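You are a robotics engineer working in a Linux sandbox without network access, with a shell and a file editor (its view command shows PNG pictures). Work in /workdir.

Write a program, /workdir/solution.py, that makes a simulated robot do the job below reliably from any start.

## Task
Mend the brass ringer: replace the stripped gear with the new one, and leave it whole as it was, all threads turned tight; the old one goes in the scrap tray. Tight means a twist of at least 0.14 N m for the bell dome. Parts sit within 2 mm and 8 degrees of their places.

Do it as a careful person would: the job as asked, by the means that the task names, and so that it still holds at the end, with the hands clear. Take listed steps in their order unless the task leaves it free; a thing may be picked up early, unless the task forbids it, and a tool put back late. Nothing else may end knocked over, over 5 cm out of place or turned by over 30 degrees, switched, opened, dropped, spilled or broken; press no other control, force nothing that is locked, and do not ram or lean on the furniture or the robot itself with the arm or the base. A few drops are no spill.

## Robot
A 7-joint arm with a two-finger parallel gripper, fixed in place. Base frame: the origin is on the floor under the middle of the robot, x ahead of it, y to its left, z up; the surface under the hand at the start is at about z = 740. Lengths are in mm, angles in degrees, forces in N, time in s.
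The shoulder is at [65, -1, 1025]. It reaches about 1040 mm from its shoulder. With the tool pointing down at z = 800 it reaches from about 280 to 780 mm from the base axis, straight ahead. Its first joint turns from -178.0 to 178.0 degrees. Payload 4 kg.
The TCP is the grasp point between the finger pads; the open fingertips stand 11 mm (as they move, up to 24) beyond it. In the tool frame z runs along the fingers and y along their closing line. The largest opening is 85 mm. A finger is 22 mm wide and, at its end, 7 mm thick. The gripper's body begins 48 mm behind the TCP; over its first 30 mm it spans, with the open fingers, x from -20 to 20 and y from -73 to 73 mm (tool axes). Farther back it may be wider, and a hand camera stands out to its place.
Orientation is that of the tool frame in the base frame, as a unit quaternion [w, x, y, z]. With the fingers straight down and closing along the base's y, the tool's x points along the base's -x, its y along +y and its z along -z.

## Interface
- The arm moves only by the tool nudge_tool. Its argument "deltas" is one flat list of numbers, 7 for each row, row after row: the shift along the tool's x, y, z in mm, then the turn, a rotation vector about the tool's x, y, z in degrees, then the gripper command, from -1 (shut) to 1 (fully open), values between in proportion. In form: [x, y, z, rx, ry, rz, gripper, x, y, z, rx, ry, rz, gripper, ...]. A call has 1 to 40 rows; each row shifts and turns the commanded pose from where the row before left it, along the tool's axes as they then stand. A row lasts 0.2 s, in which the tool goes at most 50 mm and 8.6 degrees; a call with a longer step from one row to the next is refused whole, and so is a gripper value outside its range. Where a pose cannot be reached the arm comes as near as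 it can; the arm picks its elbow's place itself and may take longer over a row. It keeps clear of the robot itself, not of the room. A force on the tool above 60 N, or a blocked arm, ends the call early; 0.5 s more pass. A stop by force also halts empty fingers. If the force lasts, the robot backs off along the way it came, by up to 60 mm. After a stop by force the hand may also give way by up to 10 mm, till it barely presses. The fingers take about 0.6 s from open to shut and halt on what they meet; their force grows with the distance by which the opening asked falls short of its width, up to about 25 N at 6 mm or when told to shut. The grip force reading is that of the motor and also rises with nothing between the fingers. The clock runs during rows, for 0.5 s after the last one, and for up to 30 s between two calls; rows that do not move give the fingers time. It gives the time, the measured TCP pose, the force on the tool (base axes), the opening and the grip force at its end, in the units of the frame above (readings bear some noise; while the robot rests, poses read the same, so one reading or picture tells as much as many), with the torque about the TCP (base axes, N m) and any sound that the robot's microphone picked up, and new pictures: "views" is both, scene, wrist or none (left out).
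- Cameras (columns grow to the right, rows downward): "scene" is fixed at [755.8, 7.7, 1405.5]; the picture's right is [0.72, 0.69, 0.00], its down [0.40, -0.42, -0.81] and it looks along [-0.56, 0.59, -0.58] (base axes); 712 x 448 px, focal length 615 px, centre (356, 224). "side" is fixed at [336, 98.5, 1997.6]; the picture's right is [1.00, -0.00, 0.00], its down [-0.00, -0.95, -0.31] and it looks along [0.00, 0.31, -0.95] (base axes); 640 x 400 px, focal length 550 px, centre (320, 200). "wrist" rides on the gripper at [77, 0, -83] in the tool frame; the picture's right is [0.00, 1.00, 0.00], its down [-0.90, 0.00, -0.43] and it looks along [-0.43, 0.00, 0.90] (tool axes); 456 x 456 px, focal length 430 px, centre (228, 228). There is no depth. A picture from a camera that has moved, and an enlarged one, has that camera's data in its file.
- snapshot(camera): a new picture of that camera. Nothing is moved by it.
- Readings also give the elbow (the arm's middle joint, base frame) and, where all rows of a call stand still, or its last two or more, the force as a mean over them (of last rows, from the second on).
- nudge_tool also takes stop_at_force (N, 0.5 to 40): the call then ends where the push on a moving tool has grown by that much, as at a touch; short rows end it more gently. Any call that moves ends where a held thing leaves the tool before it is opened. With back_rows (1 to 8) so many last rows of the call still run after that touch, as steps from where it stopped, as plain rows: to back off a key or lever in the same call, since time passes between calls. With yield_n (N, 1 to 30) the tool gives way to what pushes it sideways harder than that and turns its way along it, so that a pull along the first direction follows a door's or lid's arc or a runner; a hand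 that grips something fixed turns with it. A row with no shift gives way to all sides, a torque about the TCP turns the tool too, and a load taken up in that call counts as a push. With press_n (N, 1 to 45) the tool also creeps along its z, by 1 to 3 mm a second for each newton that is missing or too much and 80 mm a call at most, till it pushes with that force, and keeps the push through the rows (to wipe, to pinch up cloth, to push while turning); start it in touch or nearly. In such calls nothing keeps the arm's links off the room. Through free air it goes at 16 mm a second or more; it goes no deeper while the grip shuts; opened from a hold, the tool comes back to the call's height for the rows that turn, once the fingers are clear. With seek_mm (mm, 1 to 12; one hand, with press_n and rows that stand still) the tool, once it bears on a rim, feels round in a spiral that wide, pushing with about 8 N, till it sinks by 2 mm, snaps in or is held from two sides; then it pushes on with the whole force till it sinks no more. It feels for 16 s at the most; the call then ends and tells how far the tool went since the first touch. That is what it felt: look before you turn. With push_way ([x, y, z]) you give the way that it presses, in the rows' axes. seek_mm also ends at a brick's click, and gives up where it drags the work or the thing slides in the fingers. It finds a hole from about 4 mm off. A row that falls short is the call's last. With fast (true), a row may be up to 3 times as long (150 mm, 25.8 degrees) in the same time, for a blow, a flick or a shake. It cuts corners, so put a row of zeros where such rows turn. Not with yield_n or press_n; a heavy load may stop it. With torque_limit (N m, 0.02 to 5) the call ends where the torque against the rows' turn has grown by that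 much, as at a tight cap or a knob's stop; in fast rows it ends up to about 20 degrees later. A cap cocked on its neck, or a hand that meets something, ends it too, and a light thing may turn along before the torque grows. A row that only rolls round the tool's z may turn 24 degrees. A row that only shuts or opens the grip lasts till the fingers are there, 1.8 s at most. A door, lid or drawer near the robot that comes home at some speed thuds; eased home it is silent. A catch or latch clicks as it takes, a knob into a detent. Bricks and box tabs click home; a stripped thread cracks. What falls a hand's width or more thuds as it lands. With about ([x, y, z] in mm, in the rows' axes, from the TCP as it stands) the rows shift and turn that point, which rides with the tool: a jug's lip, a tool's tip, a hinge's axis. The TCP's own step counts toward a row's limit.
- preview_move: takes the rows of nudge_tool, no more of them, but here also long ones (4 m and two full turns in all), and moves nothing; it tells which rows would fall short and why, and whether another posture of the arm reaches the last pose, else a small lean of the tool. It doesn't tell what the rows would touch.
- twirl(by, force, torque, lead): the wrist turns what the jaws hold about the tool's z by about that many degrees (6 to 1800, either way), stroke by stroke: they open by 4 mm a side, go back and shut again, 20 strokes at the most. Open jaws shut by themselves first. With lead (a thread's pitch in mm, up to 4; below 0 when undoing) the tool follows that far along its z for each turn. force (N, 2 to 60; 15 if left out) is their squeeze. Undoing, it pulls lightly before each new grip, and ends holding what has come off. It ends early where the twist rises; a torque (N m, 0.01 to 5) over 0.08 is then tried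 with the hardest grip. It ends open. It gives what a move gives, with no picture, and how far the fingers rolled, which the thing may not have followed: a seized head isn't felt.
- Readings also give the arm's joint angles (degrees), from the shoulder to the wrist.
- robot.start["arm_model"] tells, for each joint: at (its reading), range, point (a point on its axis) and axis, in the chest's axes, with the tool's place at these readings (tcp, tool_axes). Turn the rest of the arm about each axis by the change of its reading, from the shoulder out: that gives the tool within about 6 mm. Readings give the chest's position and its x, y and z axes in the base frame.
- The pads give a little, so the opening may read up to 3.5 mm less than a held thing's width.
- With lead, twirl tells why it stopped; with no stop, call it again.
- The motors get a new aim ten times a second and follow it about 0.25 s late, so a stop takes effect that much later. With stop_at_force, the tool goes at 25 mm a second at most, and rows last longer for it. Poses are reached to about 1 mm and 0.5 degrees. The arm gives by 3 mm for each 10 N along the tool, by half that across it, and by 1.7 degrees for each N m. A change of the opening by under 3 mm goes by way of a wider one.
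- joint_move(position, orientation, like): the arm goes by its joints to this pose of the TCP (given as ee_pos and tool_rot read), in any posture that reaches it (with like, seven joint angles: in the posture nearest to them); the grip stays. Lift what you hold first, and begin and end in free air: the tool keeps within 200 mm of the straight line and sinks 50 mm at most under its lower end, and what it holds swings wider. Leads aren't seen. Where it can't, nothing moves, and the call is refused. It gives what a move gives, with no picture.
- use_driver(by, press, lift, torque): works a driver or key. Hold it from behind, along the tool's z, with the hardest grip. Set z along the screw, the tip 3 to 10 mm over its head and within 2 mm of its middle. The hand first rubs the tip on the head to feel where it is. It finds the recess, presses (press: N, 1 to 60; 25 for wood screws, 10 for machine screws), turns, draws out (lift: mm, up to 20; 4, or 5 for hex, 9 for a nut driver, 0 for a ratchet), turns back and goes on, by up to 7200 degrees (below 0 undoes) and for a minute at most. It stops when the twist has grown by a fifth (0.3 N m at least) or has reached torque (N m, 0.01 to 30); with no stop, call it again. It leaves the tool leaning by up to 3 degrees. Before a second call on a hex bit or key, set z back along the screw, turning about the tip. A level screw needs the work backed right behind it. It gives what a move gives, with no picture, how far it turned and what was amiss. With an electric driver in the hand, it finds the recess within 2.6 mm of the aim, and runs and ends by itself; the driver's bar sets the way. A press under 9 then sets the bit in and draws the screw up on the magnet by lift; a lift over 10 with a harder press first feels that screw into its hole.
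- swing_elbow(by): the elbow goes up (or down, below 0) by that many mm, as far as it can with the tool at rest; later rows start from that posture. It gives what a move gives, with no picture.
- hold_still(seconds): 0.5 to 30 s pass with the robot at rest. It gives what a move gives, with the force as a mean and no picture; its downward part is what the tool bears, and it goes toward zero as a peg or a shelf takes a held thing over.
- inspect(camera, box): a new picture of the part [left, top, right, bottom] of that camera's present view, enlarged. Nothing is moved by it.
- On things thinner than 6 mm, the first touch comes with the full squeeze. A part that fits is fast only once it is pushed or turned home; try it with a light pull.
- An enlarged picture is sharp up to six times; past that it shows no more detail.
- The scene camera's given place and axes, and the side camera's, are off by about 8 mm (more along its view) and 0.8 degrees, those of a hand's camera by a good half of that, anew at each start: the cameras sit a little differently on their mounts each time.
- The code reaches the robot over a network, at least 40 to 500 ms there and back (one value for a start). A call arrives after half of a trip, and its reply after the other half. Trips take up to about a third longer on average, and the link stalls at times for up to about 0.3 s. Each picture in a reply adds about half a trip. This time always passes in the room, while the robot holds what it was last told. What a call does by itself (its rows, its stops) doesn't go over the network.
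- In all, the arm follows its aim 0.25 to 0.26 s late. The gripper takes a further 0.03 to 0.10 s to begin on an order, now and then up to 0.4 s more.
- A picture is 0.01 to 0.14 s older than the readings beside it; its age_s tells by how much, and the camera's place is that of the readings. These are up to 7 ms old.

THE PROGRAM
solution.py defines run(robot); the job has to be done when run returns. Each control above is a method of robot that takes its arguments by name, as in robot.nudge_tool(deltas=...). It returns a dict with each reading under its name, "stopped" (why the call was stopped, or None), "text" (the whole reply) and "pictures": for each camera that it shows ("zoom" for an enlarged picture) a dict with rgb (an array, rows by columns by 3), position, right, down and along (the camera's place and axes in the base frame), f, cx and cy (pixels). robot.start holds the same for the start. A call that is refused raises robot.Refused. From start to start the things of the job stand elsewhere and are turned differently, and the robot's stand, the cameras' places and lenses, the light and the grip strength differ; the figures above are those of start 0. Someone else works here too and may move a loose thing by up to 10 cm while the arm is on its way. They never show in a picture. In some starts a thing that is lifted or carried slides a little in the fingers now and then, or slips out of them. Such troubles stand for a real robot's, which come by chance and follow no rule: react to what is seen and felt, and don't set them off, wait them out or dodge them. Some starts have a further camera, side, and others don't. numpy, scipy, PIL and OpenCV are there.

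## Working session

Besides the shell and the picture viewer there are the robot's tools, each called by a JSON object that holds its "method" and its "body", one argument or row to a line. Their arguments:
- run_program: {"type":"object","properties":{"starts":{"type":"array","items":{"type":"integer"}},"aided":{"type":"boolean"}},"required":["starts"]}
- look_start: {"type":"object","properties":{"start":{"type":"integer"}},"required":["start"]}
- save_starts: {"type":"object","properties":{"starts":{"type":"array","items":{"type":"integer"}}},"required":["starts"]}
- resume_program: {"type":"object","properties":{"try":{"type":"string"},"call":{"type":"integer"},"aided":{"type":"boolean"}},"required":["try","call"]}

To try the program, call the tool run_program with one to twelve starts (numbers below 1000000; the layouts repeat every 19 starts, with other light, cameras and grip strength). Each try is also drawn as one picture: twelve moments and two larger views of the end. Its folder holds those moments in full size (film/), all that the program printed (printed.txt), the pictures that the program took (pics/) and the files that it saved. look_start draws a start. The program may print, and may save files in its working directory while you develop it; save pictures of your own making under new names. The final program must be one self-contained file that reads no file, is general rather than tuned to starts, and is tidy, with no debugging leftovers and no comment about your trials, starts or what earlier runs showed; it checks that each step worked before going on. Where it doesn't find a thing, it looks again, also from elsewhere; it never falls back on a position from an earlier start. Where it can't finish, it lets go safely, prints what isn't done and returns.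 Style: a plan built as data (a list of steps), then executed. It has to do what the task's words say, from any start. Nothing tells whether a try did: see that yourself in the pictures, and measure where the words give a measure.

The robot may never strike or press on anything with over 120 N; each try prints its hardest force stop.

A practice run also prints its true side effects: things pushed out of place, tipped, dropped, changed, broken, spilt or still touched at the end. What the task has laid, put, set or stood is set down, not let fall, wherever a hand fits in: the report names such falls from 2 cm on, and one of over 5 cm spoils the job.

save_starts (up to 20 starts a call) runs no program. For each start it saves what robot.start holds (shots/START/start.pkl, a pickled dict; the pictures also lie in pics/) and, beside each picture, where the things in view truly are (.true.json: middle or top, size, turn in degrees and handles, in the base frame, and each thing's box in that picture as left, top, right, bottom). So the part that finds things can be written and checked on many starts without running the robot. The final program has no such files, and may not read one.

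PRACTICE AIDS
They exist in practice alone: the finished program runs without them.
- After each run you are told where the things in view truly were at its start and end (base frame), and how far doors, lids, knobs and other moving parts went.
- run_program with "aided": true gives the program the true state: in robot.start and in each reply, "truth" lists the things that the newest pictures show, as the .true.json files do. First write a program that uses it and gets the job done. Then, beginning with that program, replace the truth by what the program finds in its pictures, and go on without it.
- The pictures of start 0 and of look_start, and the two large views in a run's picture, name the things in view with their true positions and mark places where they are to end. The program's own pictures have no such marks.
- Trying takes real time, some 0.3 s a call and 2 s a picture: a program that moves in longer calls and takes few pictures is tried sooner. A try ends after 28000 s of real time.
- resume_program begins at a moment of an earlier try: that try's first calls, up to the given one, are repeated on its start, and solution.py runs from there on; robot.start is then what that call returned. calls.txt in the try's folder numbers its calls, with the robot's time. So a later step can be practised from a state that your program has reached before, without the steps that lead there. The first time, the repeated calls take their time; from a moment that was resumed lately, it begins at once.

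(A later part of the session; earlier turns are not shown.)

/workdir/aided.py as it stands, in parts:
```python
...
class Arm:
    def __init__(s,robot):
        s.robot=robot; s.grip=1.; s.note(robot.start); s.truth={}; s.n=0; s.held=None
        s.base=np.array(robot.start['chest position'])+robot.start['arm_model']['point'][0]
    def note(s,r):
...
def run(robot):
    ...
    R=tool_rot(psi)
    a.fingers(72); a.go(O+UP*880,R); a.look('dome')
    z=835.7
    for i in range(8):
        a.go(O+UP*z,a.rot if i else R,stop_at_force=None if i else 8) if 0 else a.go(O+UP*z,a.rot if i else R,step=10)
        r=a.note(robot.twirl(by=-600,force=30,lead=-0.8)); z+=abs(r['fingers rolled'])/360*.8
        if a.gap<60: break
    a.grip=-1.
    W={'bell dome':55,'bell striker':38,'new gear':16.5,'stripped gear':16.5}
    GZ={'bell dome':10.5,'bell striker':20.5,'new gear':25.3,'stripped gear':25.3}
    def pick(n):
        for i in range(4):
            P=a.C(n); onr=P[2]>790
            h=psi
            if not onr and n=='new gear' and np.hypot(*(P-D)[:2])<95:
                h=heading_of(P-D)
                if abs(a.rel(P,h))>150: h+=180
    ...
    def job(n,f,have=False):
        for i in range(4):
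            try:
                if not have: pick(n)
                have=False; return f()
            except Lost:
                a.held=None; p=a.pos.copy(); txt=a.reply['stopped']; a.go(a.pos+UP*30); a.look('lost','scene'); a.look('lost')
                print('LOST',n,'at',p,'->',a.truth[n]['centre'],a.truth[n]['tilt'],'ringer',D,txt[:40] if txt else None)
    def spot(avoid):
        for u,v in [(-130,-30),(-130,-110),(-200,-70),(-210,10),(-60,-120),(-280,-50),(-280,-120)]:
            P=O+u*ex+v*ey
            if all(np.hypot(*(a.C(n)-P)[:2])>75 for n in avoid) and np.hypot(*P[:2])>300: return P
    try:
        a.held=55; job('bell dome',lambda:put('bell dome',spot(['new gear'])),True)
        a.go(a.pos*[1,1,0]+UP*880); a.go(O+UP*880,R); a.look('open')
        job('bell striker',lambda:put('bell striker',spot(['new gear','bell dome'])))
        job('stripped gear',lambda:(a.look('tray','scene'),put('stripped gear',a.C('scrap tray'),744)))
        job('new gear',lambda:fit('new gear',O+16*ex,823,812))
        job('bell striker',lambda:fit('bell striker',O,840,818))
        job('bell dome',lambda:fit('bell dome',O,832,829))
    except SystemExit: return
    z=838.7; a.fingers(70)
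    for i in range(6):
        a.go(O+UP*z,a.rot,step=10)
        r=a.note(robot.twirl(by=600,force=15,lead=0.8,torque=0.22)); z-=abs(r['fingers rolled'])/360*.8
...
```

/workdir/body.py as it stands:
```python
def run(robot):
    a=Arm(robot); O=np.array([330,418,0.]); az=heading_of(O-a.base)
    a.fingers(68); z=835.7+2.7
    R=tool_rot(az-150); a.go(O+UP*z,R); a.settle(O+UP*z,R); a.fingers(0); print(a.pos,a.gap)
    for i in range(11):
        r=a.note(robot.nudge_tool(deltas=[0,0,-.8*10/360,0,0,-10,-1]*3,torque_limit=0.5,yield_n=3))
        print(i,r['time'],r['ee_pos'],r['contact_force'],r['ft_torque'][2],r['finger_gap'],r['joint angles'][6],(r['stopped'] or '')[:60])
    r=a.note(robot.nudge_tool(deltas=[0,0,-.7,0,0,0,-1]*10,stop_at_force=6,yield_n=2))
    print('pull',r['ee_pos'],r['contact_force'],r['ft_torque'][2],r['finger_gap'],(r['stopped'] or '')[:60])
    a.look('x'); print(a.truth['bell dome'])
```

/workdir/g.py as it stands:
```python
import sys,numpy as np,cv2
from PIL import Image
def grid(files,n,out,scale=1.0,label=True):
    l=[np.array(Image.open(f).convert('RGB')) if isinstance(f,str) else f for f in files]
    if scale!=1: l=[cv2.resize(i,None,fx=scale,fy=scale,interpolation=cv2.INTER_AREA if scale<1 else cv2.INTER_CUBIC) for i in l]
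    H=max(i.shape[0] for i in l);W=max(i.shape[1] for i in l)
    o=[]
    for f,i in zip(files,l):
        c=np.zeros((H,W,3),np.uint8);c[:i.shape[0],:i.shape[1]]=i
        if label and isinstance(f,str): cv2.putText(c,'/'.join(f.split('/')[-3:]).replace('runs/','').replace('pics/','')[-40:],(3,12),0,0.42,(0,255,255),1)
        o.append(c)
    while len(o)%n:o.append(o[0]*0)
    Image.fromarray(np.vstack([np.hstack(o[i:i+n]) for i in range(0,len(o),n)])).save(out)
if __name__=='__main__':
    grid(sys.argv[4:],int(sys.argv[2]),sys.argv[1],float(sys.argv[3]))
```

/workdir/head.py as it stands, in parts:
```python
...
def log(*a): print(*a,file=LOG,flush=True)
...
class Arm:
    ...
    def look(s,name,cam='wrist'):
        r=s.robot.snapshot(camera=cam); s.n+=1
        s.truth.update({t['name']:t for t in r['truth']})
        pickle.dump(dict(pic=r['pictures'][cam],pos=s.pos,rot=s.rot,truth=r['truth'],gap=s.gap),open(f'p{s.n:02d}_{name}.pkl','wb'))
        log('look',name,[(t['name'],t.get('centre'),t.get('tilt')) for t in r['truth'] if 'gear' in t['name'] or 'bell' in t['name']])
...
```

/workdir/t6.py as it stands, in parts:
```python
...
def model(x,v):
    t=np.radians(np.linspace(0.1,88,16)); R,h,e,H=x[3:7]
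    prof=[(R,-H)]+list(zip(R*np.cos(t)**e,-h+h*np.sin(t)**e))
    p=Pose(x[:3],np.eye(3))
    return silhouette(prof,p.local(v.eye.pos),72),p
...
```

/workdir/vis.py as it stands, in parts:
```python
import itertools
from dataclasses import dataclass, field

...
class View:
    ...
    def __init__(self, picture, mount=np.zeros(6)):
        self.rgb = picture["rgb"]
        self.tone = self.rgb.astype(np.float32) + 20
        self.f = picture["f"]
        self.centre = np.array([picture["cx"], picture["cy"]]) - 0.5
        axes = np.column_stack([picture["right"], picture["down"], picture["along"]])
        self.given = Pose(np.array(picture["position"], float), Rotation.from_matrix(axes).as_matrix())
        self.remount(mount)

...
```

```bash
cd /workdir && cat > sol.py <<'E'
"""Mend the brass ringer: change its stripped gear and screw the dome tight again.

Things are found by colour and then measured by fitting their edges in pictures of the wrist camera.
Lengths are in mm, angles in degrees. PLAN, at the end, lists the steps of the job.
"""
import itertools
from dataclasses import dataclass
from functools import partial
from typing import Callable

import cv2
import numpy as np
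from scipy.optimize import least_squares
from scipy.spatial.transform import Rotation

UP = np.array([0.0, 0.0, 1.0])
FLAT = np.array([1.0, 1.0, 0.0])
LEVEL = np.eye(3)

ROUGH_TABLE_Z = 740.0
TRAVEL = 145.0          # height of the TCP over the table that clears the ringer with a part in hand
OVERVIEW = 320.0        # height that also clears the leaflet
ROLL_RANGE = 150.0      # how far the hand may point away from the arm's own direction
THREAD_PITCH = 0.8
THREAD_DEPTH = 3.2
TIGHT = 0.2             # N m, with a margin over the 0.14 asked for
TRIES = 6


class Setback(Exception):
    """A step went wrong in a way that another try may mend."""


class Stuck(Exception):
    """The job cannot go on."""


# ---------------------------------------------------------------- geometry

def wrap(angle, period=360):
    return (angle + period / 2) % period - period / 2


def length(v):
    return np.linalg.norm(v, axis=-1)


def unit(v):
    return v / np.maximum(length(v), 1e-9)[..., None]


def heading_of(v):
    return float(np.degrees(np.arctan2(v[1], v[0])))


def toward(heading):
    angle = np.radians(heading)
    return np.stack([np.cos(angle), np.sin(angle), np.zeros_like(angle)], -1)


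def turn(vector):
    """The rotation matrix for a rotation vector, or a stack of them."""
    return Rotation.from_rotvec(np.array(vector, float), degrees=True).as_matrix()


def swing(a, b):
    """The shortest rotation vector that takes direction a to direction b."""
    normal = np.cross(a, b)
    return unit(normal) * np.degrees(np.arctan2(length(normal), a @ b))


def hand_down(heading, pitch=0.0):
    """The tool pointing down, with its camera's side toward heading."""
    return turn(UP * heading) @ np.diag([1.0, -1.0, -1.0]) @ turn([0, pitch, 0])


def lattice(*axes):
    return np.stack(np.meshgrid(*axes), -1).reshape(-1, len(axes)).astype(float)


def level_grid(centre, half, step):
    x, y = np.meshgrid(*[np.arange(-half, half + step / 2, step)] * 2)
    return centre + np.dstack([x, y, 0 * x])


@dataclass
class Pose:
    pos: np.ndarray
    rot: np.ndarray
    match: float = 0.0      # for a measured pose: how well the pictures bear it out, 0 to 1

    def place(self, points):
        return self.pos + points @ self.rot.T

    def local(self, points):
        return (points - self.pos) @ self.rot

    def __mul__(self, other):
        return Pose(self.place(other.pos), self.rot @ other.rot)

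    def inverse(self):
        return Pose(-self.pos @ self.rot, self.rot.T)

    @property
    def axis(self):
        return self.rot[:, 2]

    @property
    def tilt(self):
        return float(length(swing(UP, self.axis)))

    @property
    def yaw(self):
        return heading_of(turn(swing(self.axis, UP)) @ self.rot[:, 0])


# ---------------------------------------------------------------- shapes
# An edge model is an array of (point, tangent) pairs. It is made for an eye in the thing's own
# frame, either fine or without the details that would mislead a rough fit.

def circle(radius, z, count, x=0.0, y=0.0):
    angles = (np.arange(count) + 0.5) * 360 / count
    return np.stack([radius * toward(angles) + [x, y, z], toward(angles + 90)], 1)


def polygon(corners, per_side):
    sides = np.roll(corners, -1, 0) - corners
    return np.concatenate([np.stack([corners + (k + 0.5) / per_side * sides, unit(sides)], 1)
                           for k in range(per_side)])


def rectangle(x0, x1, y0, y1, z, per_side):
    return polygon(np.array([[x0, y0, z], [x1, y0, z], [x1, y1, z], [x0, y1, z]], float), per_side)


def flanks(radius, heights, eye, x=0.0):
    """The two outlines of an upright rod."""
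    side = radius * toward(heading_of(eye - [x, 0, 0]) + 90)
    return np.array([[sign * side + [x, 0, z], UP] for sign in (1, -1) for z in heights])


DOME_SKIN = np.concatenate([circle(28, -23, 180)[:, 0]] + [
    circle(28 * np.cos(a), 13.5 * (np.sin(a) - 1), 180)[:, 0] for a in np.linspace(0, 1.5, 16)])
TEETH = polygon(np.array([radius * toward(15.0 * tooth + offset) for tooth in range(24) for radius, offset in
                          ((8.15, -4.6), (9.47, -1.55), (9.47, 1.55), (8.15, 4.6))]), 1)
BOLTS = [(x, y) for x in (-36, 36) for y in (-29, 29)]
KNOB = (19.4, -41.8)
PIN_X = 15.5


def dome_edges(eye, fine):
    sight = unit(DOME_SKIN.mean(0) - eye)
    across = unit(np.cross(sight, [0.3, 0.9, 0.1]))
    outward = toward(np.arange(0.0, 360, 4)) @ np.array([across, np.cross(sight, across), sight])
    rays = (DOME_SKIN - eye) / ((DOME_SKIN - eye) @ sight)[:, None]
    return np.stack([DOME_SKIN[np.argmax(outward @ rays.T, 1)], np.cross(sight, outward)], 1)


def striker_edges(eye, fine):
    washers = [circle(radius, 0, count, x) for x in (-11.5, 11.5) for radius, count in ((6.95, 36), (2.45, 16))]
    return np.concatenate(washers + [circle(18.8, -0.9, 48)])


def gear_edges(eye, fine):
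    return np.concatenate([TEETH if fine else circle(8.9, 0, 40), circle(2.15, 0, 24)])


def tray_edges(eye, fine):
    rim = rectangle(-49.6, 49.6, -39.3, 39.3, 0, 24)
    return rim[length(rim[:, 0]) < 58]


def stand_edges(eye, fine):
    """The ringer below its cup. Its origin is on the table under the post, and x points to the gear's pin."""
    bolts = [circle(4.3, 10.9, 10, *bolt) for bolt in BOLTS]
    return np.concatenate(bolts + [rectangle(-45, 45, -37.7, 37.7, 4, 24), rectangle(-40, -26, -13, 13, 56.5, 5),
                                   circle(8, 68.6, 36, *KNOB)])


def cup_edges(eye, fine):
    """The ringer's empty cup with its post and pin, from a point of the post level with the rim."""
    return np.concatenate([circle(26.8, 0, 60), circle(25.05, 0, 60), circle(4.4, 0, 24), circle(1.5, 21.85, 12),
                           circle(0.97, 6.9, 12, PIN_X), flanks(1.7, np.linspace(-3, 5, 10), eye, PIN_X)])


def block(x0, x1, y0, y1, z0, z1):
    """Points that fill a box."""
    return lattice(*(np.linspace(a, b, int((b - a) / 4) + 2) for a, b in ((x0, x1), (y0, y1), (z0, z1))))


def drum(radius, z0, z1, x=0.0, y=0.0):
    """Points that fill an upright cylinder."""
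    return np.concatenate([circle(r, z, int(2 * r) + 1, x, y)[:, 0] for r in np.arange(radius, 0, -5.0)
                           for z in np.linspace(z0, z1, int((z1 - z0) / 6) + 2)])


CUP_Z = 70.8
CUP_FLOOR = 66.0
RINGER_SOLID = np.concatenate(
    [block(-45, 45, -38, 38, 6, 6), block(-42, -26, -13, 13, 6, 57), block(-26, 46, -11, 11, 34, 56),
     drum(27, 58, CUP_FLOOR), circle(26.5, CUP_Z, 48)[:, 0], drum(2.5, CUP_FLOOR, 93),
     drum(1.7, CUP_FLOOR, 78, PIN_X), drum(8, 65, 69, *KNOB), drum(4, 66, 69, *np.multiply(KNOB, 0.7))]
    + [drum(4.6, 8, 11, *bolt) for bolt in BOLTS])


@dataclass(frozen=True, eq=False)
class Thing:
    """A loose thing. Its origin is the middle of its top."""
    name: str
    edges: Callable
    radius: float
    height: float
    period: float       # the turn about its axis after which it looks the same
    cue: tuple          # weights of log red, green and blue in which it stands out
    tint: tuple         # range of its redness over blueness, against the table's
    width: float = 0.0  # between the pads
    waist: float = 0.0  # depth under the top at which the pads bear
    bite: float = 0.0   # depth under the top to which the fingertips go
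    seat: tuple = ()    # where its origin is when it has been put on the ringer
    lift: float = 0.0   # how far over its seat it comes free of the pin or post

    def solid(self):
        if not self.width:
            return np.concatenate([self.edges(UP, True)[:, 0] - UP * depth for depth in (0, 8, 16)])
        return drum(self.radius, -self.height, 0)


DOME = Thing("dome", dome_edges, 28, 23, 0, (0.3, 0.7, -1), (0.2, 3), 55.5, 17, 20.5, (0, 0, 97 + THREAD_DEPTH), 3)
STRIKER = Thing("striker", striker_edges, 19, 14, 180, (0, -1, 0), (-1, 0.1), 38, 4, 9.3, (0, 0, 85), 22)
OLD_GEAR = Thing("stripped gear", gear_edges, 9, 12, 15, (0.8, 0.8, -1), (0.08, 3), 16.7, 3, 5.2, (PIN_X, 0, 78), 12)
NEW_GEAR = Thing("new gear", gear_edges, 9, 12, 15, (-1, 0, 1.6), (-1, 0.08), 16.7, 3, 5.2, (PIN_X, 0, 78), 12)
TRAY = Thing("scrap tray", tray_edges, 50, 28, 180, (1, -1, 0), (0.15, 3))
TRAY_FLOOR = 4.0


def fingertip(gap):
    """How far the fingertips stand beyond the TCP at an opening."""
    return np.sqrt(57.15 ** 2 - (gap / 2 - 5) ** 2) - 32.6


def hand_boxes(gap):
    """The hand as boxes (x0, x1, y0, y1, front z) that reach back without end, so that they cover its way in."""
    tip, half = fingertip(gap), gap / 2
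    fingers = [(-11, 11, *sorted((side * half, side * (half + thick))), front)
               for side in (1, -1) for thick, front in ((7.5, tip), (17, tip - 6))]
    return np.array(fingers + [(-20, 20, -half - 32, half + 32, tip - 34), (-20, 20, -66, 66, -48),
                               (-44, 44, -44, 44, -72), (55, 100, -20, 20, -58), (-90, 90, -90, 90, -150)])


def clearances(boxes, points):
    """The distance from each box to the nearest of the points, below zero for a point inside."""
    x, y, z = points.T[:, None, :]
    x0, x1, y0, y1, front = boxes.T[:, :, None]
    outside = np.stack([np.maximum(x0 - x, x - x1), np.maximum(y0 - y, y - y1), z - front], -1)
    return (length(np.maximum(outside, 0)) + np.minimum(outside.max(-1), 0)).min(1, initial=99)


# ---------------------------------------------------------------- vision

FINE = 0.6      # a fit that looks no farther than this for edges uses the fine model


def blur(image, sigma):
    return cv2.GaussianBlur(image, (0, 0), max(sigma, 0.6))


def read_pixels(image, pixels):
    return cv2.remap(image, pixels.astype(np.float32), None, cv2.INTER_LINEAR, borderMode=cv2.BORDER_REPLICATE)


class View:
    """A picture together with the place of its camera, corrected by how that sits on its mount."""

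    def __init__(self, picture, mount=np.zeros(6)):
        self.tone = picture["rgb"].astype(np.float32) + 20
        self.size = np.array(self.tone.shape[1::-1])
        self.f = picture["f"]
        self.centre = np.array([picture["cx"], picture["cy"]]) - 0.5
        axes = np.column_stack([picture["right"], picture["down"], picture["along"]])
        self.given = Pose(np.array(picture["position"], float), Rotation.from_matrix(axes).as_matrix())
        self.remount(mount)

    def remount(self, mount):
        self.eye = self.given * Pose(mount[:3], turn(mount[3:6]))

    def project(self, points):
        seen = self.eye.local(points)
        return self.centre + self.f * seen[..., :2] / np.maximum(seen[..., 2:], 1e-3)

    def on_level(self, pixels, z):
        flat = (pixels - self.centre) / self.f
        rays = np.concatenate([flat, np.ones_like(flat[..., :1])], -1) @ self.eye.rot.T
        return self.eye.pos + rays * (z - self.eye.pos[2]) / rays[..., 2:]

    def scale(self, point):
        """Pixels to a millimetre at a point."""
        return self.f / max(self.eye.local(point)[2], 1.0)

    def shows(self, points, margin=2):
        pixels = self.project(points)
        return np.all((pixels > margin) & (pixels < self.size - margin), -1)

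    def colours(self, points):
        """Log red, green and blue at a grid of points."""
        return np.log(read_pixels(self.tone, self.project(points)))


def edge_pixels(view, edges, pos, rot):
    """The pixels of a model's edges and their normals in the picture, for one pose or a stack of them."""
    points = pos[..., None, :] + edges[:, 0] @ np.swapaxes(rot, -1, -2)
    pixels = view.project(points)
    along = unit(view.project(points + 0.1 * edges[:, 1] @ np.swapaxes(rot, -1, -2)) - pixels)
    return pixels, along[..., ::-1] * [1, -1]


def edge_match(view, edges, pos, rot, grain):
    """For a stack of poses: how well the picture's edges run along the model's, from 0 (by chance) to 1."""
    sigma = max(grain * view.scale(pos.mean(0)), 0.9)
    soft = np.log(blur(view.tone, sigma))
    gx, gy = (cv2.Sobel(soft, -1, *order, scale=sigma / 8) for order in ((1, 0), (0, 1)))
    xx, yy, xy = ((a * b).mean(-1) for a, b in ((gx, gx), (gy, gy), (gx, gy)))
    pixels, normals = edge_pixels(view, edges, pos, rot)
    seen = read_pixels(np.dstack([xx - yy, 2 * xy]) / (xx + yy + 0.015 ** 2)[..., None], pixels)
    nx, ny = normals[..., 0], normals[..., 1]
    return (seen[..., 0] * (nx * nx - ny * ny) + seen[..., 1] * 2 * nx * ny).mean(-1)


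def nearest_edges(view, edges, pose, reach):
    """For each edge of a model: its normal, the clearest edge within reach along that, and its weight."""
    pixels, normals = edge_pixels(view, edges, pose.pos, pose.rot)
    span = max(reach * view.scale(pose.pos), 2.0)
    steps = np.linspace(-span, span, 25)
    soft = blur(view.tone, span / 6)
    line = pixels[:, None] + steps[:, None] * normals[:, None]
    outer, inner = (read_pixels(soft, line + side * max(span / 6, 0.8) * normals[:, None]) for side in (1, -1))
    change = length(outer - inner) / outer.mean((1, 2))[:, None]
    before, here, after = change[:, :-2], change[:, 1:-1], change[:, 2:]
    peaks = np.sqrt(here) * ((here >= before) & (here > after)) * np.exp(-(steps[1:-1] / span) ** 2)
    best = np.arange(len(pixels)), peaks.argmax(1)
    found = (peaks[best] > 0) & view.shows(pose.place(edges[:, 0]), span)
    between = found * (before - after)[best] / np.minimum(2 * (before - 2 * here + after)[best], -1e-6)
    shift = steps[1:-1][best[1]] + between * (steps[1] - steps[0])
    return normals, pixels + shift[:, None] * normals, found * np.minimum(here[best] / 0.12, 1)


def refine(model, views, guess, spread, reaches, frame=LEVEL):
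    """Pull a pose onto the edges in the views. spread tells how freely it may shift and turn along frame's axes."""
    def moved(change):
        return guess.pos + change[..., :3] @ frame.T, turn(change[..., 3:] @ frame.T) @ guess.rot

    change, stiffness = np.zeros(6), 1 / np.square(spread)
    for reach in reaches:
        pose, found = Pose(*moved(change)), []
        for view in views:
            edges = model(pose.local(view.eye.pos), reach <= FINE)
            normals, targets, weights = nearest_edges(view, edges, pose, reach)
            pixels, _ = edge_pixels(view, edges, *moved(change + 0.01 * np.eye(7, 6, -1)))
            misses = ((targets - pixels) * normals).sum(-1) / view.scale(pose.pos)
            found.append((100 * (misses[0] - misses[1:]).T, misses[0], weights))
        slope, miss, weight = map(np.concatenate, zip(*found))
        step = np.zeros(6)
        for _ in range(5):
            trust = weight / (1 + ((miss - slope @ step) / (0.3 * reach)) ** 2) ** 2 / reach ** 2
            step = np.linalg.solve(slope.T * trust @ slope + np.diag(stiffness),
                                   slope.T @ (trust * miss) - stiffness * change)
        change = change + step
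    pose = Pose(*moved(change))
    pose.match = min(edge_match(view, model(pose.local(view.eye.pos), True), pose.pos[None], pose.rot,
                                reaches[-1] / 2)[0] for view in views)
    return pose


def likeliest(model, views, guess, shifts, turns, grain, count=1):
    """Of the guess under all these shifts and turns, the few distinct poses that match the views best."""
    pairs = lattice(np.arange(len(shifts)), np.arange(len(turns))).astype(int)
    pos, rot = (guess.pos + shifts)[pairs[:, 0]], (turns @ guess.rot)[pairs[:, 1]]
    score = sum(edge_match(view, model(guess.local(view.eye.pos), grain < FINE / 2), pos, rot, grain) for view in views)
    poses = []
    for _ in range(count):
        best = score.argmax()
        poses.append(Pose(pos[best], rot[best]))
        score[(length(pos - pos[best]) < 3 * grain) & (length(rot - rot[best]).max(-1) < 0.3)] = -9
    return poses


def fit(thing, views, guess, shifts, leans, spread, frame=LEVEL):
    """The pose of a thing near a guess. shifts, leans and spread are along frame's axes."""
    grain = max(0.6, thing.radius / 30)
    spins = np.arange(-90.0, 90, 6) if thing.period == 180 else np.zeros(1)
    turns = (turn(leans @ frame.T)[:, None] @ turn(spins[:, None] * guess.axis)).reshape(-1, 3, 3)
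    poses = []
    for pose in likeliest(thing.edges, views, guess, shifts @ frame.T, turns, grain, 4):
        pose = refine(thing.edges, views, pose, spread, [2.5 * grain, 1.6 * grain, 1.2 * grain], frame)
        if thing.period == 15:
            nudges = lattice([-0.4, 0, 0.4], [-0.4, 0, 0.4], [0]) @ pose.rot.T
            pose, = likeliest(thing.edges, views, pose, nudges, turn(np.arange(-7.5, 7.5, 1.5)[:, None] * pose.axis), 0.2)
        poses.append(refine(thing.edges, views, pose, spread, np.array([0.8, 0.7, 0.5, 0.4]) * grain, frame))
    return max(poses, key=lambda pose: pose.match)


def blobs(thing, view, centre, half):
    """Places on centre's level where a patch of the thing's size stands out in its colour, best first."""
    step = thing.radius / 8
    grid = level_grid(centre, half, step)
    colours = view.colours(grid)
    cue = colours @ np.float32(thing.cue)
    inside, soft = blur(cue, 3.2), blur(cue, 1.5)
    around = [np.roll(soft, np.round(13 * toward(h)[:2]).astype(int), (0, 1)) for h in np.arange(0.0, 360, 30)]
    score = (inside - np.sort(around, 0)[-3]) * view.shows(grid)
    if thing is DOME:       # polished brass has highlights, which a printed dome lacks
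        shine = blur(colours[..., 1], 0.6)
        spread = cv2.dilate(shine, np.ones((9, 9))) - cv2.erode(shine, np.ones((9, 9)))
        score = score * (inside > np.median(cue) + 0.2) * np.minimum(spread, 0.6)
    peaks = (score > 0.04) & (score == cv2.dilate(score, np.ones((15, 15))))
    return list(grid[peaks][np.argsort(-score[peaks])])


def table_texture(view, grid):
    """The fine pattern that a view shows on a level grid, and where that is faint enough to be bare table."""
    shade = view.colours(grid).mean(-1)
    pattern = blur(shade, 1) - blur(shade, 3.5)
    return pattern, view.shows(grid) & (abs(pattern) < 0.075)


def texture_matches(views, centre, reach):
    """For each two views, the pixels at which they show the same patches of the table."""
    step, half = 0.8, 16
    grid, slack = level_grid(centre, 190, step), int(reach / step) + 1
    patterns, plain = zip(*(table_texture(view, grid) for view in views))
    usable = [cv2.erode(mask.astype(np.uint8), np.ones((2 * half + 5,) * 2)) for mask in plain]
    places = range(half + slack, len(grid) - half - slack, 20)
    for i, j in itertools.combinations(range(len(views)), 2):
        pairs = []
        for row, col in itertools.product(places, places):
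            if not (usable[i][row, col] and usable[j][row, col]):
                continue
            patch, field = (np.clip(patterns[k][row - r:row + r + 1, col - r:col + r + 1], -0.075, 0.075)
                            for k, r in ((i, half), (j, half + slack)))
            score = cv2.matchTemplate(field, patch, cv2.TM_CCOEFF_NORMED)
            _, best, _, (u, v) = cv2.minMaxLoc(score)
            if best > 0.55 and 0 < u < 2 * slack and 0 < v < 2 * slack:
                du, dv = ((a - c) / (2 * (a - 2 * b + c) - 1e-9) for a, b, c in (score[v, u - 1:u + 2], score[v - 1:v + 2, u]))
                pairs.append([grid[row, col], grid[row, col] + step * np.array([u - slack + du, v - slack + dv, 0])])
        if pairs:
            first, second = np.swapaxes(pairs, 0, 1)
            yield views[i], views[i].project(first), views[j], views[j].project(second)


def calibrate(views, centre):
    """How the wrist camera sits on its mount, and the table's height: what makes the views agree on the table."""
    def disagreement(guess):
        for view in views:
            view.remount(guess)
        z = centre[2] + guess[6]
        gaps = [(a.on_level(at_a, z) - b.on_level(at_b, z))[:, :2].ravel() for a, at_a, b, at_b in matches]
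        return np.concatenate(gaps + [guess / [30, 30, 30, 5, 5, 5, 100]])

    guess = np.zeros(7)
    for reach, loss in ((28, "soft_l1"), (6, "cauchy"), (3, "cauchy")):
        matches = list(texture_matches(views, centre + UP * guess[6], reach))
        guess = least_squares(disagreement, guess, loss=loss, f_scale=0.3).x
        gaps = abs(disagreement(guess))
    if len(gaps) < 200 or np.median(gaps) > 0.5:
        raise Setback("the views do not agree on the table")
    return guess[:6], centre[2] + guess[6]


def bare_table(views, grid):
    """Where on a grid at the table's level two views show the same faint pattern, so that nothing stands there."""
    layers = []
    for view in views:
        pattern, plain = table_texture(view, grid)
        layers.append((pattern, blur(pattern ** 2, 5) + 1e-9, cv2.erode(plain.astype(np.uint8), np.ones((9, 9))) > 0))
    bare = np.zeros(grid.shape[:2], bool)
    for (a, power_a, plain_a), (b, power_b, plain_b) in itertools.combinations(layers, 2):
        bare |= plain_a & plain_b & (blur(a * b, 5) > 0.6 * np.sqrt(power_a * power_b))
    kernel = np.ones((13, 13), np.uint8)
    return cv2.morphologyEx(cv2.morphologyEx(bare.astype(np.uint8), cv2.MORPH_OPEN, kernel), cv2.MORPH_CLOSE, kernel)


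# ---------------------------------------------------------------- the robot

class Arm:
    """Moves the tool to poses in the base frame, and takes pictures with its camera."""

    def __init__(self, robot):
        self.robot = robot
        self.grip = 1.0
        self.held = None
        self.note(robot.start)
        self.base = np.add(robot.start["chest position"], robot.start["arm_model"]["point"][0]) * FLAT
        self.mount = np.zeros(6)
        self.look()

    def note(self, reply):
        w, x, y, z = reply["tool_rot"]
        self.tool = Pose(np.array(reply["ee_pos"], float), Rotation.from_quat([x, y, z, w]).as_matrix())
        self.gap = reply["finger_gap"]
        self.wrist_roll = reply["joint angles"][6]
        self.reply = reply
        if self.held and self.gap < self.held.width - 6:
            lost, self.held = self.held, None
            raise Setback(f"the {lost.name} has left the fingers")
        return reply.get("stopped")

    def nudge(self, rows, **options):
        """Run rows of shifts and turns in the tool's axes. Returns why they stopped early, if they did."""
        for first in range(0, len(rows), 40):
            deltas = [float(value) for row in rows[first:first + 40] for value in (*row, self.grip)]
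            stopped = self.note(self.robot.nudge_tool(deltas=deltas, **options))
            if stopped:
                return stopped
        return None

    def azimuth(self, point):
        return heading_of(point - self.base)

    def roll(self, point, heading):
        """About how far the last joint is turned when the hand has this heading at a point."""
        return wrap(heading - self.azimuth(point))

    def easy_heading(self, point, heading):
        """The heading nearest to this one that the wrist can take at a point."""
        return self.azimuth(point) + np.clip(self.roll(point, heading), -ROLL_RANGE, ROLL_RANGE)

    def go(self, pos, rot=None, step=40.0, **options):
        """Move on an arc round the base, and roll the hand the way round that its last joint allows."""
        def polar(pos, rot):
            lean = swing(-UP, rot[:, 2])
            roll = self.roll(pos, heading_of(turn(-lean) @ rot[:, 0]))
            return np.array([self.azimuth(pos), length((pos - self.base) * FLAT), pos[2], roll, *lean])

        start = polar(self.tool.pos, self.tool.rot)
        start[3] = self.wrist_roll + wrap(start[3] - self.wrist_roll)
        change = polar(pos, self.tool.rot if rot is None else rot) - start
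        if abs(wrap(change[3])) < 10:
            change[3] = wrap(change[3])
        distance = length([np.radians(change[0]) * (start[1] + max(change[1], 0)), *change[1:3]])
        count = int(np.ceil(max(distance / step, (abs(change[0] + change[3]) + length(change[4:])) / 8, 1)))
        rows, here = [], self.tool
        for k in range(1, count + 1):
            azimuth, radius, z, roll, *lean = start + change * k / count
            there = Pose(self.base + radius * toward(azimuth) + UP * z, turn(lean) @ hand_down(azimuth + roll))
            rows.append([*here.local(there.pos), *Rotation.from_matrix(here.rot.T @ there.rot).as_rotvec(degrees=True)])
            here = there
        return self.nudge(rows, **options)

    def reach(self, pos, rot=None, step=40.0, **options):
        """A move that has to arrive."""
        stopped = self.go(pos, rot, step, **options)
        if stopped or length(pos - self.tool.pos) > 10:
            raise Setback(f"the hand did not get to {np.round(pos)} ({stopped or 'out of reach'})")

    def settle(self, pos, tolerance):
        """Take out the small error that a move leaves."""
        for _ in range(5):
            error = pos - self.tool.pos
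            if length(error * [1, 1, 0.4]) < tolerance:
                return
            self.go(self.tool.pos + 0.7 * error)

    def fingers(self, gap):
        self.grip = float(np.clip(gap / 42.5 - 1, -1, 1))
        self.nudge([[0] * 6] * 2)

    def look(self):
        self.whole_view = View(self.robot.snapshot(camera="wrist")["pictures"]["wrist"], self.mount)
        self.camera_on_tool = self.tool.inverse() * self.whole_view.given
        return View.copy(self.whole_view)

    def zoom(self, point, radius):
        """An enlarged picture of the space round a point."""
        lens = self.whole_view
        lens.given = self.tool * self.camera_on_tool
        lens.remount(self.mount)
        size = int(np.clip(2 * radius * lens.scale(point), lens.size.min() / 6, lens.size.min()))
        left, top = (int(v) for v in np.clip(lens.project(point) - size / 2, 0, lens.size - size))
        reply = self.robot.inspect(camera="wrist", box=[left, top, left + size, top + size])
        return View(reply["pictures"]["zoom"], self.mount)
E
python - <<'E'
s=open('/workdir/sol.py').read()
s=s.replace("return View.copy(self.whole_view)","return copy.copy(self.whole_view)").replace("import itertools\n","import copy\nimport itertools\n")
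open('/workdir/sol.py','w').write(s)
E
cat > u.py <<'E'
from sol import *
import pickle,glob,json,time,os
from g import grid
from PIL import Image
np.set_printoptions(suppress=True,linewidth=200,precision=2)
M0=np.array([1.97,-3.12,-5.07,-0.17,0.11,-0.2])
def V(f,M=M0): return View(pickle.load(open(f,'rb'))['pic'],M)
def PV(f,M=np.zeros(6)):
    d=json.load(open(f[:-4]+'.json')); d['rgb']=np.array(Image.open(f).convert('RGB')); return View(d,M)
def rgb(v): return (v.tone-20).astype(np.uint8)
def draw(v,model,p,k=1,im=None):
    if im is None: im=cv2.resize(rgb(v),None,fx=k,fy=k,interpolation=cv2.INTER_CUBIC)
    for q in v.project(p.place(model(p.local(v.eye.pos),True)[:,0])): cv2.circle(im,tuple(int(round(t)) for t in (q+.5)*k-.5),1,(255,0,255),-1)
    return im
def truth(s):
    T={}
    for f in glob.glob(f'shots/{s}/pics/*.true.json'):
        for t in json.load(open(f))['things']: T[t['name']]=t
    return T
E
cat > t10.py <<'E'
from u import *
for s in range(19):
    st=pickle.load(open(f'shots/{s}/start.pkl','rb')); D=np.array(truth(s)['bell dome']['centre']); out=[]
    for cam in ('scene','side','wrist'):
        t=time.time(); b=blobs(DOME,View(st['pictures'][cam]),np.array([0,0,828.]),850)
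        b=[p for p in b if 250<length(p*FLAT)<850]
        d=[int(length((p-D)*FLAT)) for p in b]; out.append((cam,len(d),d[:5]))
    print(s,out,round(time.time()-t,2))
E
python t10.py
```

```text
0 [('scene', 9, [11, 141, 157, 167, 780]), ('side', 5, [5, 136, 423, 172, 172]), ('wrist', 2, [4, 144])] 0.04
1 [('scene', 8, [375, 9, 141, 175, 181]), ('side', 6, [1, 138, 417, 184, 155]), ('wrist', 0, [])] 0.03
2 [('scene', 9, [328, 139, 17, 224, 142]), ('side', 5, [17, 163, 413, 228, 143]), ('wrist', 1, [353])] 0.04
3 [('scene', 11, [26, 138, 94, 872, 249]), ('side', 4, [12, 219, 407, 131]), ('wrist', 4, [11, 174, 139, 125])] 0.04
4 [('scene', 7, [16, 143, 152, 177, 794]), ('side', 7, [17, 375, 140, 183, 186]), ('wrist', 0, [])] 0.03
5 [('scene', 11, [2, 151, 153, 159, 206]), ('side', 6, [7, 395, 213, 138, 159]), ('wrist', 4, [367, 13, 346, 204])] 0.03
6 [('scene', 6, [156, 24, 753, 603, 117]), ('side', 5, [14, 142, 118, 228, 137]), ('wrist', 1, [350])] 0.04
7 [('scene', 6, [145, 22, 739, 781, 215]), ('side', 7, [5, 397, 151, 203, 165]), ('wrist', 3, [398, 436, 369])] 0.04
8 [('scene', 8, [187, 22, 304, 130, 910]), ('side', 5, [11, 174, 132, 240, 368]), ('wrist', 1, [378])] 0.03
9 [('scene', 4, [137, 10, 162, 194]), ('side', 6, [4, 144, 404, 187, 191]), ('wrist', 0, [])] 0.03
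10 [('scene', 10, [5, 148, 721, 188, 793]), ('side', 7, [12, 128, 430, 174, 147]), ('wrist', 6, [5, 190, 146, 188, 180])] 0.04
11 [('scene', 9, [133, 19, 142, 924, 779]), ('side', 2, [14, 141]), ('wrist', 1, [12])] 0.03
12 [('scene', 8, [125, 10, 198, 148, 180]), ('side', 6, [1, 185, 111, 166, 431]), ('wrist', 3, [350, 7, 342])] 0.03
13 [('scene', 11, [139, 16, 175, 193, 979]), ('side', 3, [16, 157, 104]), ('wrist', 5, [3, 360, 131, 333, 410])] 0.03
14 [('scene', 7, [149, 23, 725, 180, 185]), ('side', 6, [3, 134, 423, 152, 190]), ('wrist', 2, [7, 121])] 0.03
15 [('scene', 11, [0, 143, 163, 193, 756]), ('side', 5, [13, 138, 149, 193, 187]), ('wrist', 1, [358])] 0.03
16 [('scene', 8, [379, 138, 15, 229, 112]), ('side', 6, [11, 142, 419, 759, 239]), ('wrist', 0, [])] 0.03
17 [('scene', 5, [123, 28, 669, 154, 181]), ('side', 5, [429, 12, 175, 128, 178]), ('wrist', 3, [4, 186, 126])] 0.03
18 [('scene', 8, [148, 12, 193, 337, 190]), ('side', 4, [5, 141, 178, 173]), ('wrist', 2, [380, 338])] 0.03
```

```bash
cd /workdir && python - <<'E'
s=open('/workdir/sol.py').read()
old=s[s.index("    if thing is DOME:       # polished"):s.index("    peaks = (score > 0.04)")]
new='''    if thing is DOME:       # polished brass is shaded all over, and a printed dome is flat
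        shading = cv2.morphologyEx(colours[..., 1], cv2.MORPH_GRADIENT, np.ones((3, 3)))
        score *= (inside > np.median(cue) + 0.2) * np.minimum(percentile_filter(shading, 20, 9) / 0.08, 1) ** 2
'''
s=s.replace(old,new).replace("from scipy.optimize","from scipy.ndimage import percentile_filter\nfrom scipy.optimize")
open('/workdir/sol.py','w').write(s)
E
python t10.py
```

```text
0 [('scene', 8, [11, 155, 665, 780, 201]), ('side', 5, [5, 423, 172, 132, 152]), ('wrist', 1, [7])] 0.09
1 [('scene', 6, [373, 13, 169, 181, 121]), ('side', 4, [2, 417, 184, 124]), ('wrist', 0, [])] 0.09
2 [('scene', 13, [328, 17, 227, 142, 205]), ('side', 4, [17, 415, 225, 143]), ('wrist', 1, [351])] 0.09
3 [('scene', 10, [23, 94, 119, 869, 729]), ('side', 6, [12, 402, 126, 193, 239]), ('wrist', 4, [11, 122, 168, 135])] 0.09
4 [('scene', 6, [16, 119, 794, 147, 853]), ('side', 7, [17, 370, 186, 429, 345]), ('wrist', 0, [])] 0.1
5 [('scene', 7, [6, 166, 140, 412, 189]), ('side', 7, [7, 395, 137, 159, 187]), ('wrist', 3, [367, 13, 346])] 0.09
6 [('scene', 11, [24, 599, 753, 113, 141]), ('side', 4, [16, 118, 129, 140]), ('wrist', 1, [350])] 0.09
7 [('scene', 7, [721, 19, 781, 208, 142]), ('side', 6, [5, 397, 203, 140, 373]), ('wrist', 3, [398, 436, 369])] 0.09
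8 [('scene', 10, [26, 168, 130, 674, 639]), ('side', 5, [11, 132, 161, 368, 221]), ('wrist', 1, [375])] 0.09
9 [('scene', 5, [13, 123, 155, 170, 155]), ('side', 6, [4, 402, 187, 376, 134]), ('wrist', 0, [])] 0.08
10 [('scene', 8, [5, 718, 685, 188, 792]), ('side', 6, [12, 429, 174, 114, 390]), ('wrist', 7, [5, 185, 139, 131, 175])] 0.1
11 [('scene', 9, [22, 119, 132, 921, 776]), ('side', 2, [14, 140]), ('wrist', 1, [12])] 0.1
12 [('scene', 8, [10, 143, 100, 659, 778]), ('side', 6, [1, 426, 111, 398, 143]), ('wrist', 3, [346, 7, 342])] 0.09
13 [('scene', 10, [16, 186, 139, 822, 434]), ('side', 3, [16, 111, 120]), ('wrist', 4, [3, 360, 333, 410])] 0.1
14 [('scene', 7, [23, 725, 185, 133, 883]), ('side', 6, [3, 425, 190, 395, 129]), ('wrist', 2, [7, 118])] 0.11
15 [('scene', 12, [0, 178, 133, 834, 769]), ('side', 5, [13, 193, 119, 187, 235]), ('wrist', 1, [351])] 0.1
16 [('scene', 8, [15, 372, 229, 150, 210]), ('side', 6, [11, 759, 421, 137, 239]), ('wrist', 0, [])] 0.09
17 [('scene', 4, [28, 673, 154, 101]), ('side', 6, [12, 418, 140, 124, 178]), ('wrist', 3, [4, 126, 176])] 0.1
18 [('scene', 8, [10, 193, 337, 138, 130]), ('side', 3, [8, 178, 124]), ('wrist', 2, [380, 338])] 0.09
```

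```bash
cd /workdir && cat > t10.py <<'E'
from u import *
for s in range(19):
    st=pickle.load(open(f'shots/{s}/start.pkl','rb')); D=np.array(truth(s)['bell dome']['centre']); out=[]
    for cam in ('scene','side','wrist'):
        t=time.time(); v=View(st['pictures'][cam]); b=blobs(DOME,v,np.array([0,0,828.]),850)
        b=[p for p in b if 250<length(p*FLAT)<850][:4]
        sh=lattice(np.arange(-28,29,2.),np.arange(-28,29,2.),[0])
        ps=[fit(DOME,[v],Pose(p+UP*9,LEVEL),sh,np.zeros((1,3)),[9,9,9,.1,.1,.1]) for p in b]
        out.append((cam,[(int(length((p.pos-D)*FLAT)),round(float(p.match),2)) for p in ps]))
    print(s,out,round(time.time()-t,2))
E
python t10.py
```

```text
0 [('scene', [(13, 0.8), (165, 0.32), (693, 0.43), (783, 0.29)]), ('side', [(2, 0.73), (427, 0.36), (160, 0.38), (130, 0.67)]), ('wrist', [(6, 0.82)])] 0.27
1 [('scene', [(370, 0.5), (6, 0.7), (165, 0.26), (184, 0.33)]), ('side', [(3, 0.83), (424, 0.36), (198, 0.28), (135, 0.7)]), ('wrist', [])] 0.1
2 [('scene', [(328, 0.35), (5, 0.84), (211, 0.27), (145, 0.42)]), ('side', [(17, 0.83), (425, 0.33), (194, 0.31), (153, 0.71)]), ('wrist', [(374, 0.3)])] 0.25
3 [('scene', [(21, 0.68), (107, 0.27), (131, 0.61), (844, 0.32)]), ('side', [(9, 0.86), (413, 0.33), (114, 0.36), (212, 0.41)]), ('wrist', [(3, 0.89), (109, 0.27), (200, 0.32), (160, 0.35)])] 0.79
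4 [('scene', [(12, 0.86), (132, 0.68), (800, 0.35), (110, 0.28)]), ('side', [(10, 0.76), (367, 0.45), (173, 0.32), (410, 0.41)]), ('wrist', [])] 0.11
5 [('scene', [(8, 0.83), (168, 0.28), (151, 0.61), (424, 0.2)]), ('side', [(4, 0.86), (399, 0.38), (127, 0.34), (170, 0.29)]), ('wrist', [(382, 0.28), (5, 0.47), (347, 0.36)])] 0.58
6 [('scene', [(11, 0.74), (592, 0.33), (776, 0.46), (116, 0.42)]), ('side', [(10, 0.77), (106, 0.28), (144, 0.72), (131, 0.32)]), ('wrist', [(373, 0.29)])] 0.25
7 [('scene', [(755, 0.53), (27, 0.84), (755, 0.52), (222, 0.3)]), ('side', [(8, 0.82), (389, 0.39), (182, 0.4), (142, 0.61)]), ('wrist', [(387, 0.37), (434, 0.42), (376, 0.35)])] 0.59
8 [('scene', [(15, 0.77), (179, 0.59), (125, 0.33), (688, 0.47)]), ('side', [(12, 0.7), (120, 0.31), (186, 0.61), (345, 0.33)]), ('wrist', [(390, 0.35)])] 0.26
9 [('scene', [(1, 0.8), (133, 0.62), (174, 0.28), (160, 0.29)]), ('side', [(5, 0.79), (413, 0.43), (197, 0.3), (383, 0.47)]), ('wrist', [])] 0.09
10 [('scene', [(10, 0.85), (727, 0.26), (675, 0.23), (196, 0.29)]), ('side', [(9, 0.79), (433, 0.39), (176, 0.29), (123, 0.71)]), ('wrist', [(4, 0.87), (172, 0.32), (165, 0.38), (140, 0.34)])] 0.8
11 [('scene', [(8, 0.81), (127, 0.69), (153, 0.28), (915, 0.4)]), ('side', [(9, 0.88), (144, 0.39)]), ('wrist', [(1, 0.49)])] 0.28
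12 [('scene', [(9, 0.78), (160, 0.43), (128, 0.31), (676, 0.2)]), ('side', [(2, 0.78), (415, 0.34), (99, 0.51), (404, 0.36)]), ('wrist', [(365, 0.21), (3, 0.5), (315, 0.35)])] 0.6
13 [('scene', [(21, 0.81), (208, 0.35), (142, 0.57), (788, 0.12)]), ('side', [(15, 0.82), (97, 0.5), (142, 0.59)]), ('wrist', [(2, 0.74), (357, 0.29), (321, 0.38), (399, 0.22)])] 0.79
14 [('scene', [(20, 0.73), (699, 0.27), (187, 0.25), (143, 0.66)]), ('side', [(5, 0.7), (427, 0.49), (188, 0.31), (395, 0.47)]), ('wrist', [(5, 0.5), (125, 0.3)])] 0.44
15 [('scene', [(7, 0.76), (201, 0.33), (161, 0.57), (837, 0.22)]), ('side', [(11, 0.87), (203, 0.27), (132, 0.69), (186, 0.26)]), ('wrist', [(368, 0.28)])] 0.26
16 [('scene', [(16, 0.8), (373, 0.41), (216, 0.33), (150, 0.68)]), ('side', [(12, 0.83), (775, 0.38), (405, 0.27), (149, 0.68)]), ('wrist', [])] 0.09
17 [('scene', [(18, 0.82), (692, 0.32), (156, 0.32), (114, 0.62)]), ('side', [(10, 0.87), (434, 0.32), (164, 0.58), (126, 0.44)]), ('wrist', [(2, 0.85), (118, 0.33), (181, 0.32)])] 0.54
18 [('scene', [(12, 0.83), (179, 0.34), (358, 0.36), (163, 0.5)]), ('side', [(6, 0.73), (171, 0.29), (138, 0.68)]), ('wrist', [(355, 0.22), (353, 0.28)])] 0.41
```

```bash
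cd /workdir && cat > t11.py <<'E'
from u import *
import sol
NOM=Pose(np.array([77.,0,-83.4]),Rotation.from_euler('zyx',[90,-25.5,0],degrees=True).as_matrix())
for s in (0,1,4,5,7,17):
  ds=[pickle.load(open(f,'rb')) for f in sorted(glob.glob(f'runs/018_start{s}/p0*survey*.pkl'))]
  T=[t for t in ds[0]['truth'] if t['name']=='bell dome'][0]; D=np.array(T['centre'])
  print(s,'offsets',np.array([View(d['pic']).given.pos-(Pose(d['pos'],d['rot'])*NOM).pos for d in ds]).round(1).tolist())
  for mode in ('given','tool','toolpos'):
    vs=[View(d['pic']) for d in ds]
    for v,d in zip(vs,ds):
        g=Pose(d['pos'],d['rot'])*NOM
        if mode=='tool': v.given=g
        if mode=='toolpos': v.given=Pose(d['pos']+v.given.rot@NOM.rot.T@NOM.pos,v.given.rot)
        v.remount(np.zeros(6))
    t=time.time(); M,z=calibrate(vs,D*FLAT+UP*740)
    m=list(texture_matches(vs,D*FLAT+UP*z,3)); gaps=np.concatenate([(a.on_level(p,z)-b.on_level(q,z))[:,:2].ravel() for a,p,b,q in m])
    p=refine(dome_edges,vs,Pose(D+UP*11.5,LEVEL),[3,3,3,.1,.1,.1],[2,1.5,1,1])
    print('  ',mode,M,round(z,2),np.median(abs(gaps)).round(3),p.pos-D,round(p.match,2),round(time.time()-t,1))
    if s==0:
      for f in [f'runs/006_start0/x_{n}.pkl' for n in ('f1w0','f1w1','f1w2','f2w','f3w','f4w')]+['runs/007_start0/x_g0.pkl']:
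        d=pickle.load(open(f,'rb')); v=View(d['pic'])
        if mode=='tool': v.given=Pose(d['p'],d['R'])*NOM
        if mode=='toolpos': v.given=Pose(d['p']+v.given.rot@NOM.rot.T@NOM.pos,v.given.rot)
        v.remount(M); print('       ',refine(striker_edges,[v],Pose(np.array([280.5,567.7,z+85]),LEVEL),[3,3,.01,.01,.01,5],[1.5,1,.6,.4,.3,.3]).pos)
E
python t11.py
```

```text
0 offsets [[1.1, 0.1, 0.1], [1.1, -0.4, -0.4], [0.5, -0.3, 0.1], [1.3, -0.3, 0.3], [0.9, -0.0, 0.7], [1.0, -0.5, 0.3]]
   given [ 1.98 -3.15 -5.09 -0.18  0.1  -0.2 ] 740.64 0.091 [ 1.06 -0.45 11.75] 0.83 1.5
        [281.14 567.34 825.64]
        [280.69 567.24 825.64]
        [281.01 567.06 825.64]
        [281.45 567.64 825.64]
        [280.5  567.46 825.64]
        [281.13 567.48 825.64]
        [281.11 567.86 825.64]
   tool [ 3.16 -3.25 -8.37 -0.28 -0.06 -0.38] 740.09 0.163 [ 0.04 -0.26 10.89] 0.88 1.5
        [279.86 568.66 825.09]
        [280.55 568.13 825.09]
        [280.61 566.64 825.09]
        [279.85 567.4  825.09]
        [281.77 568.11 825.09]
        [281.25 569.7  825.09]
        [280.08 567.39 825.09]
   toolpos [ 1.94 -3.63 -6.63 -0.29  0.15 -0.35] 739.67 0.145 [-0.02 -0.32 10.93] 0.86 1.4
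        [280.34 568.35 824.67]
        [280.18 567.55 824.67]
        [280.27 566.89 824.67]
        [280.33 567.41 824.67]
        [281.31 567.59 824.67]
        [280.94 568.98 824.67]
        [280.3  568.05 824.67]
1 offsets [[-0.6, 1.0, 0.1], [-0.1, 0.4, 0.3], [-0.5, 0.3, 0.2], [-0.6, 0.8, 0.3], [-0.2, 0.4, -0.1], [0.0, 0.6, 0.5]]
   given [-0.95  3.35 -2.38  0.29 -0.48 -0.17] 740.57 0.075 [-0.57  0.47 11.84] 0.84 1.3
   tool [-2.04  4.57 -1.82  0.55 -0.26 -0.38] 739.21 0.134 [-0.15 -0.3  11.53] 0.84 1.4
   toolpos [-1.6   3.14 -1.35  0.32 -0.36 -0.21] 739.07 0.103 [-0.16 -0.24 10.57] 0.85 1.4
4 offsets [[-2.1, -0.0, -0.5], [-0.9, -0.8, -0.1], [0.2, 0.1, -0.2], [-0.7, 1.3, -0.1], [-0.3, 1.2, 0.1], [-1.6, -0.4, -0.7]]
   given [ 7.09  7.11  5.35 -0.39  0.07  0.  ] 740.28 0.067 [-0.77  0.38 11.24] 0.86 1.2
   tool [ 8.08  4.98  6.23 -0.53 -0.18  0.41] 740.15 0.221 [ 0.15  0.35 10.12] 0.8 1.2
   toolpos [ 7.46  5.22  5.47 -0.5  -0.04  0.21] 739.87 0.138 [ 0.2   0.25 10.39] 0.86 1.2
5 offsets [[-1.0, 0.2, 0.3], [-1.1, 0.1, -0.1], [-0.9, 0.3, 0.1], [-0.7, 0.3, -0.0], [-1.2, -0.5, 0.3], [-0.4, 0.4, 0.2]]
   given [-1.66 -3.4   2.29 -0.26 -0.41 -0.3 ] 740.25 0.081 [-0.74  0.32 11.66] 0.85 1.3
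   tool [-1.04 -2.65  2.71 -0.17 -0.5  -0.19] 740.89 0.221 [ 0.21 -0.08 12.32] 0.79 1.4
   toolpos [-0.56 -3.19  2.13 -0.21 -0.52 -0.43] 739.58 0.128 [-0.    0.   11.28] 0.84 1.4
7 offsets [[0.2, 0.4, 0.0], [-0.4, 0.3, 0.3], [-0.3, 0.6, 0.2], [-0.6, 0.8, 0.0], [-0.4, 0.5, 0.1], [-0.4, 1.0, -0.1]]
   given [ 0.43 -0.92  1.08 -0.2   0.04 -0.02] 740.42 0.139 [-0.84  0.93 10.53] 0.87 1.5
   tool [ 1.98 -0.12 -0.31 -0.07 -0.19 -0.23] 739.46 0.252 [ 0.07 -0.13 10.86] 0.81 1.5
   toolpos [ 0.82 -0.58  1.08 -0.1  -0.03 -0.1 ] 739.24 0.136 [-0.4   0.16  9.99] 0.85 1.5
17 offsets [[0.7, 0.5, -0.7], [0.3, 1.0, 0.5], [0.5, 0.4, 0.0], [0.7, 0.0, 0.6], [0.6, 0.5, -0.2], [0.9, 0.3, 0.5]]
   given [-1.21  2.55 -2.33  0.39  0.13  0.01] 740.93 0.095 [ 0.41  0.76 11.61] 0.85 1.4
   tool [-0.13  2.43 -2.72  0.37  0.02 -0.34] 739.86 0.165 [-0.27  0.09 10.94] 0.87 1.4
   toolpos [-0.74  1.43 -2.34  0.22  0.11 -0.24] 739.48 0.196 [-0.19  0.31 10.06] 0.87 1.4
```

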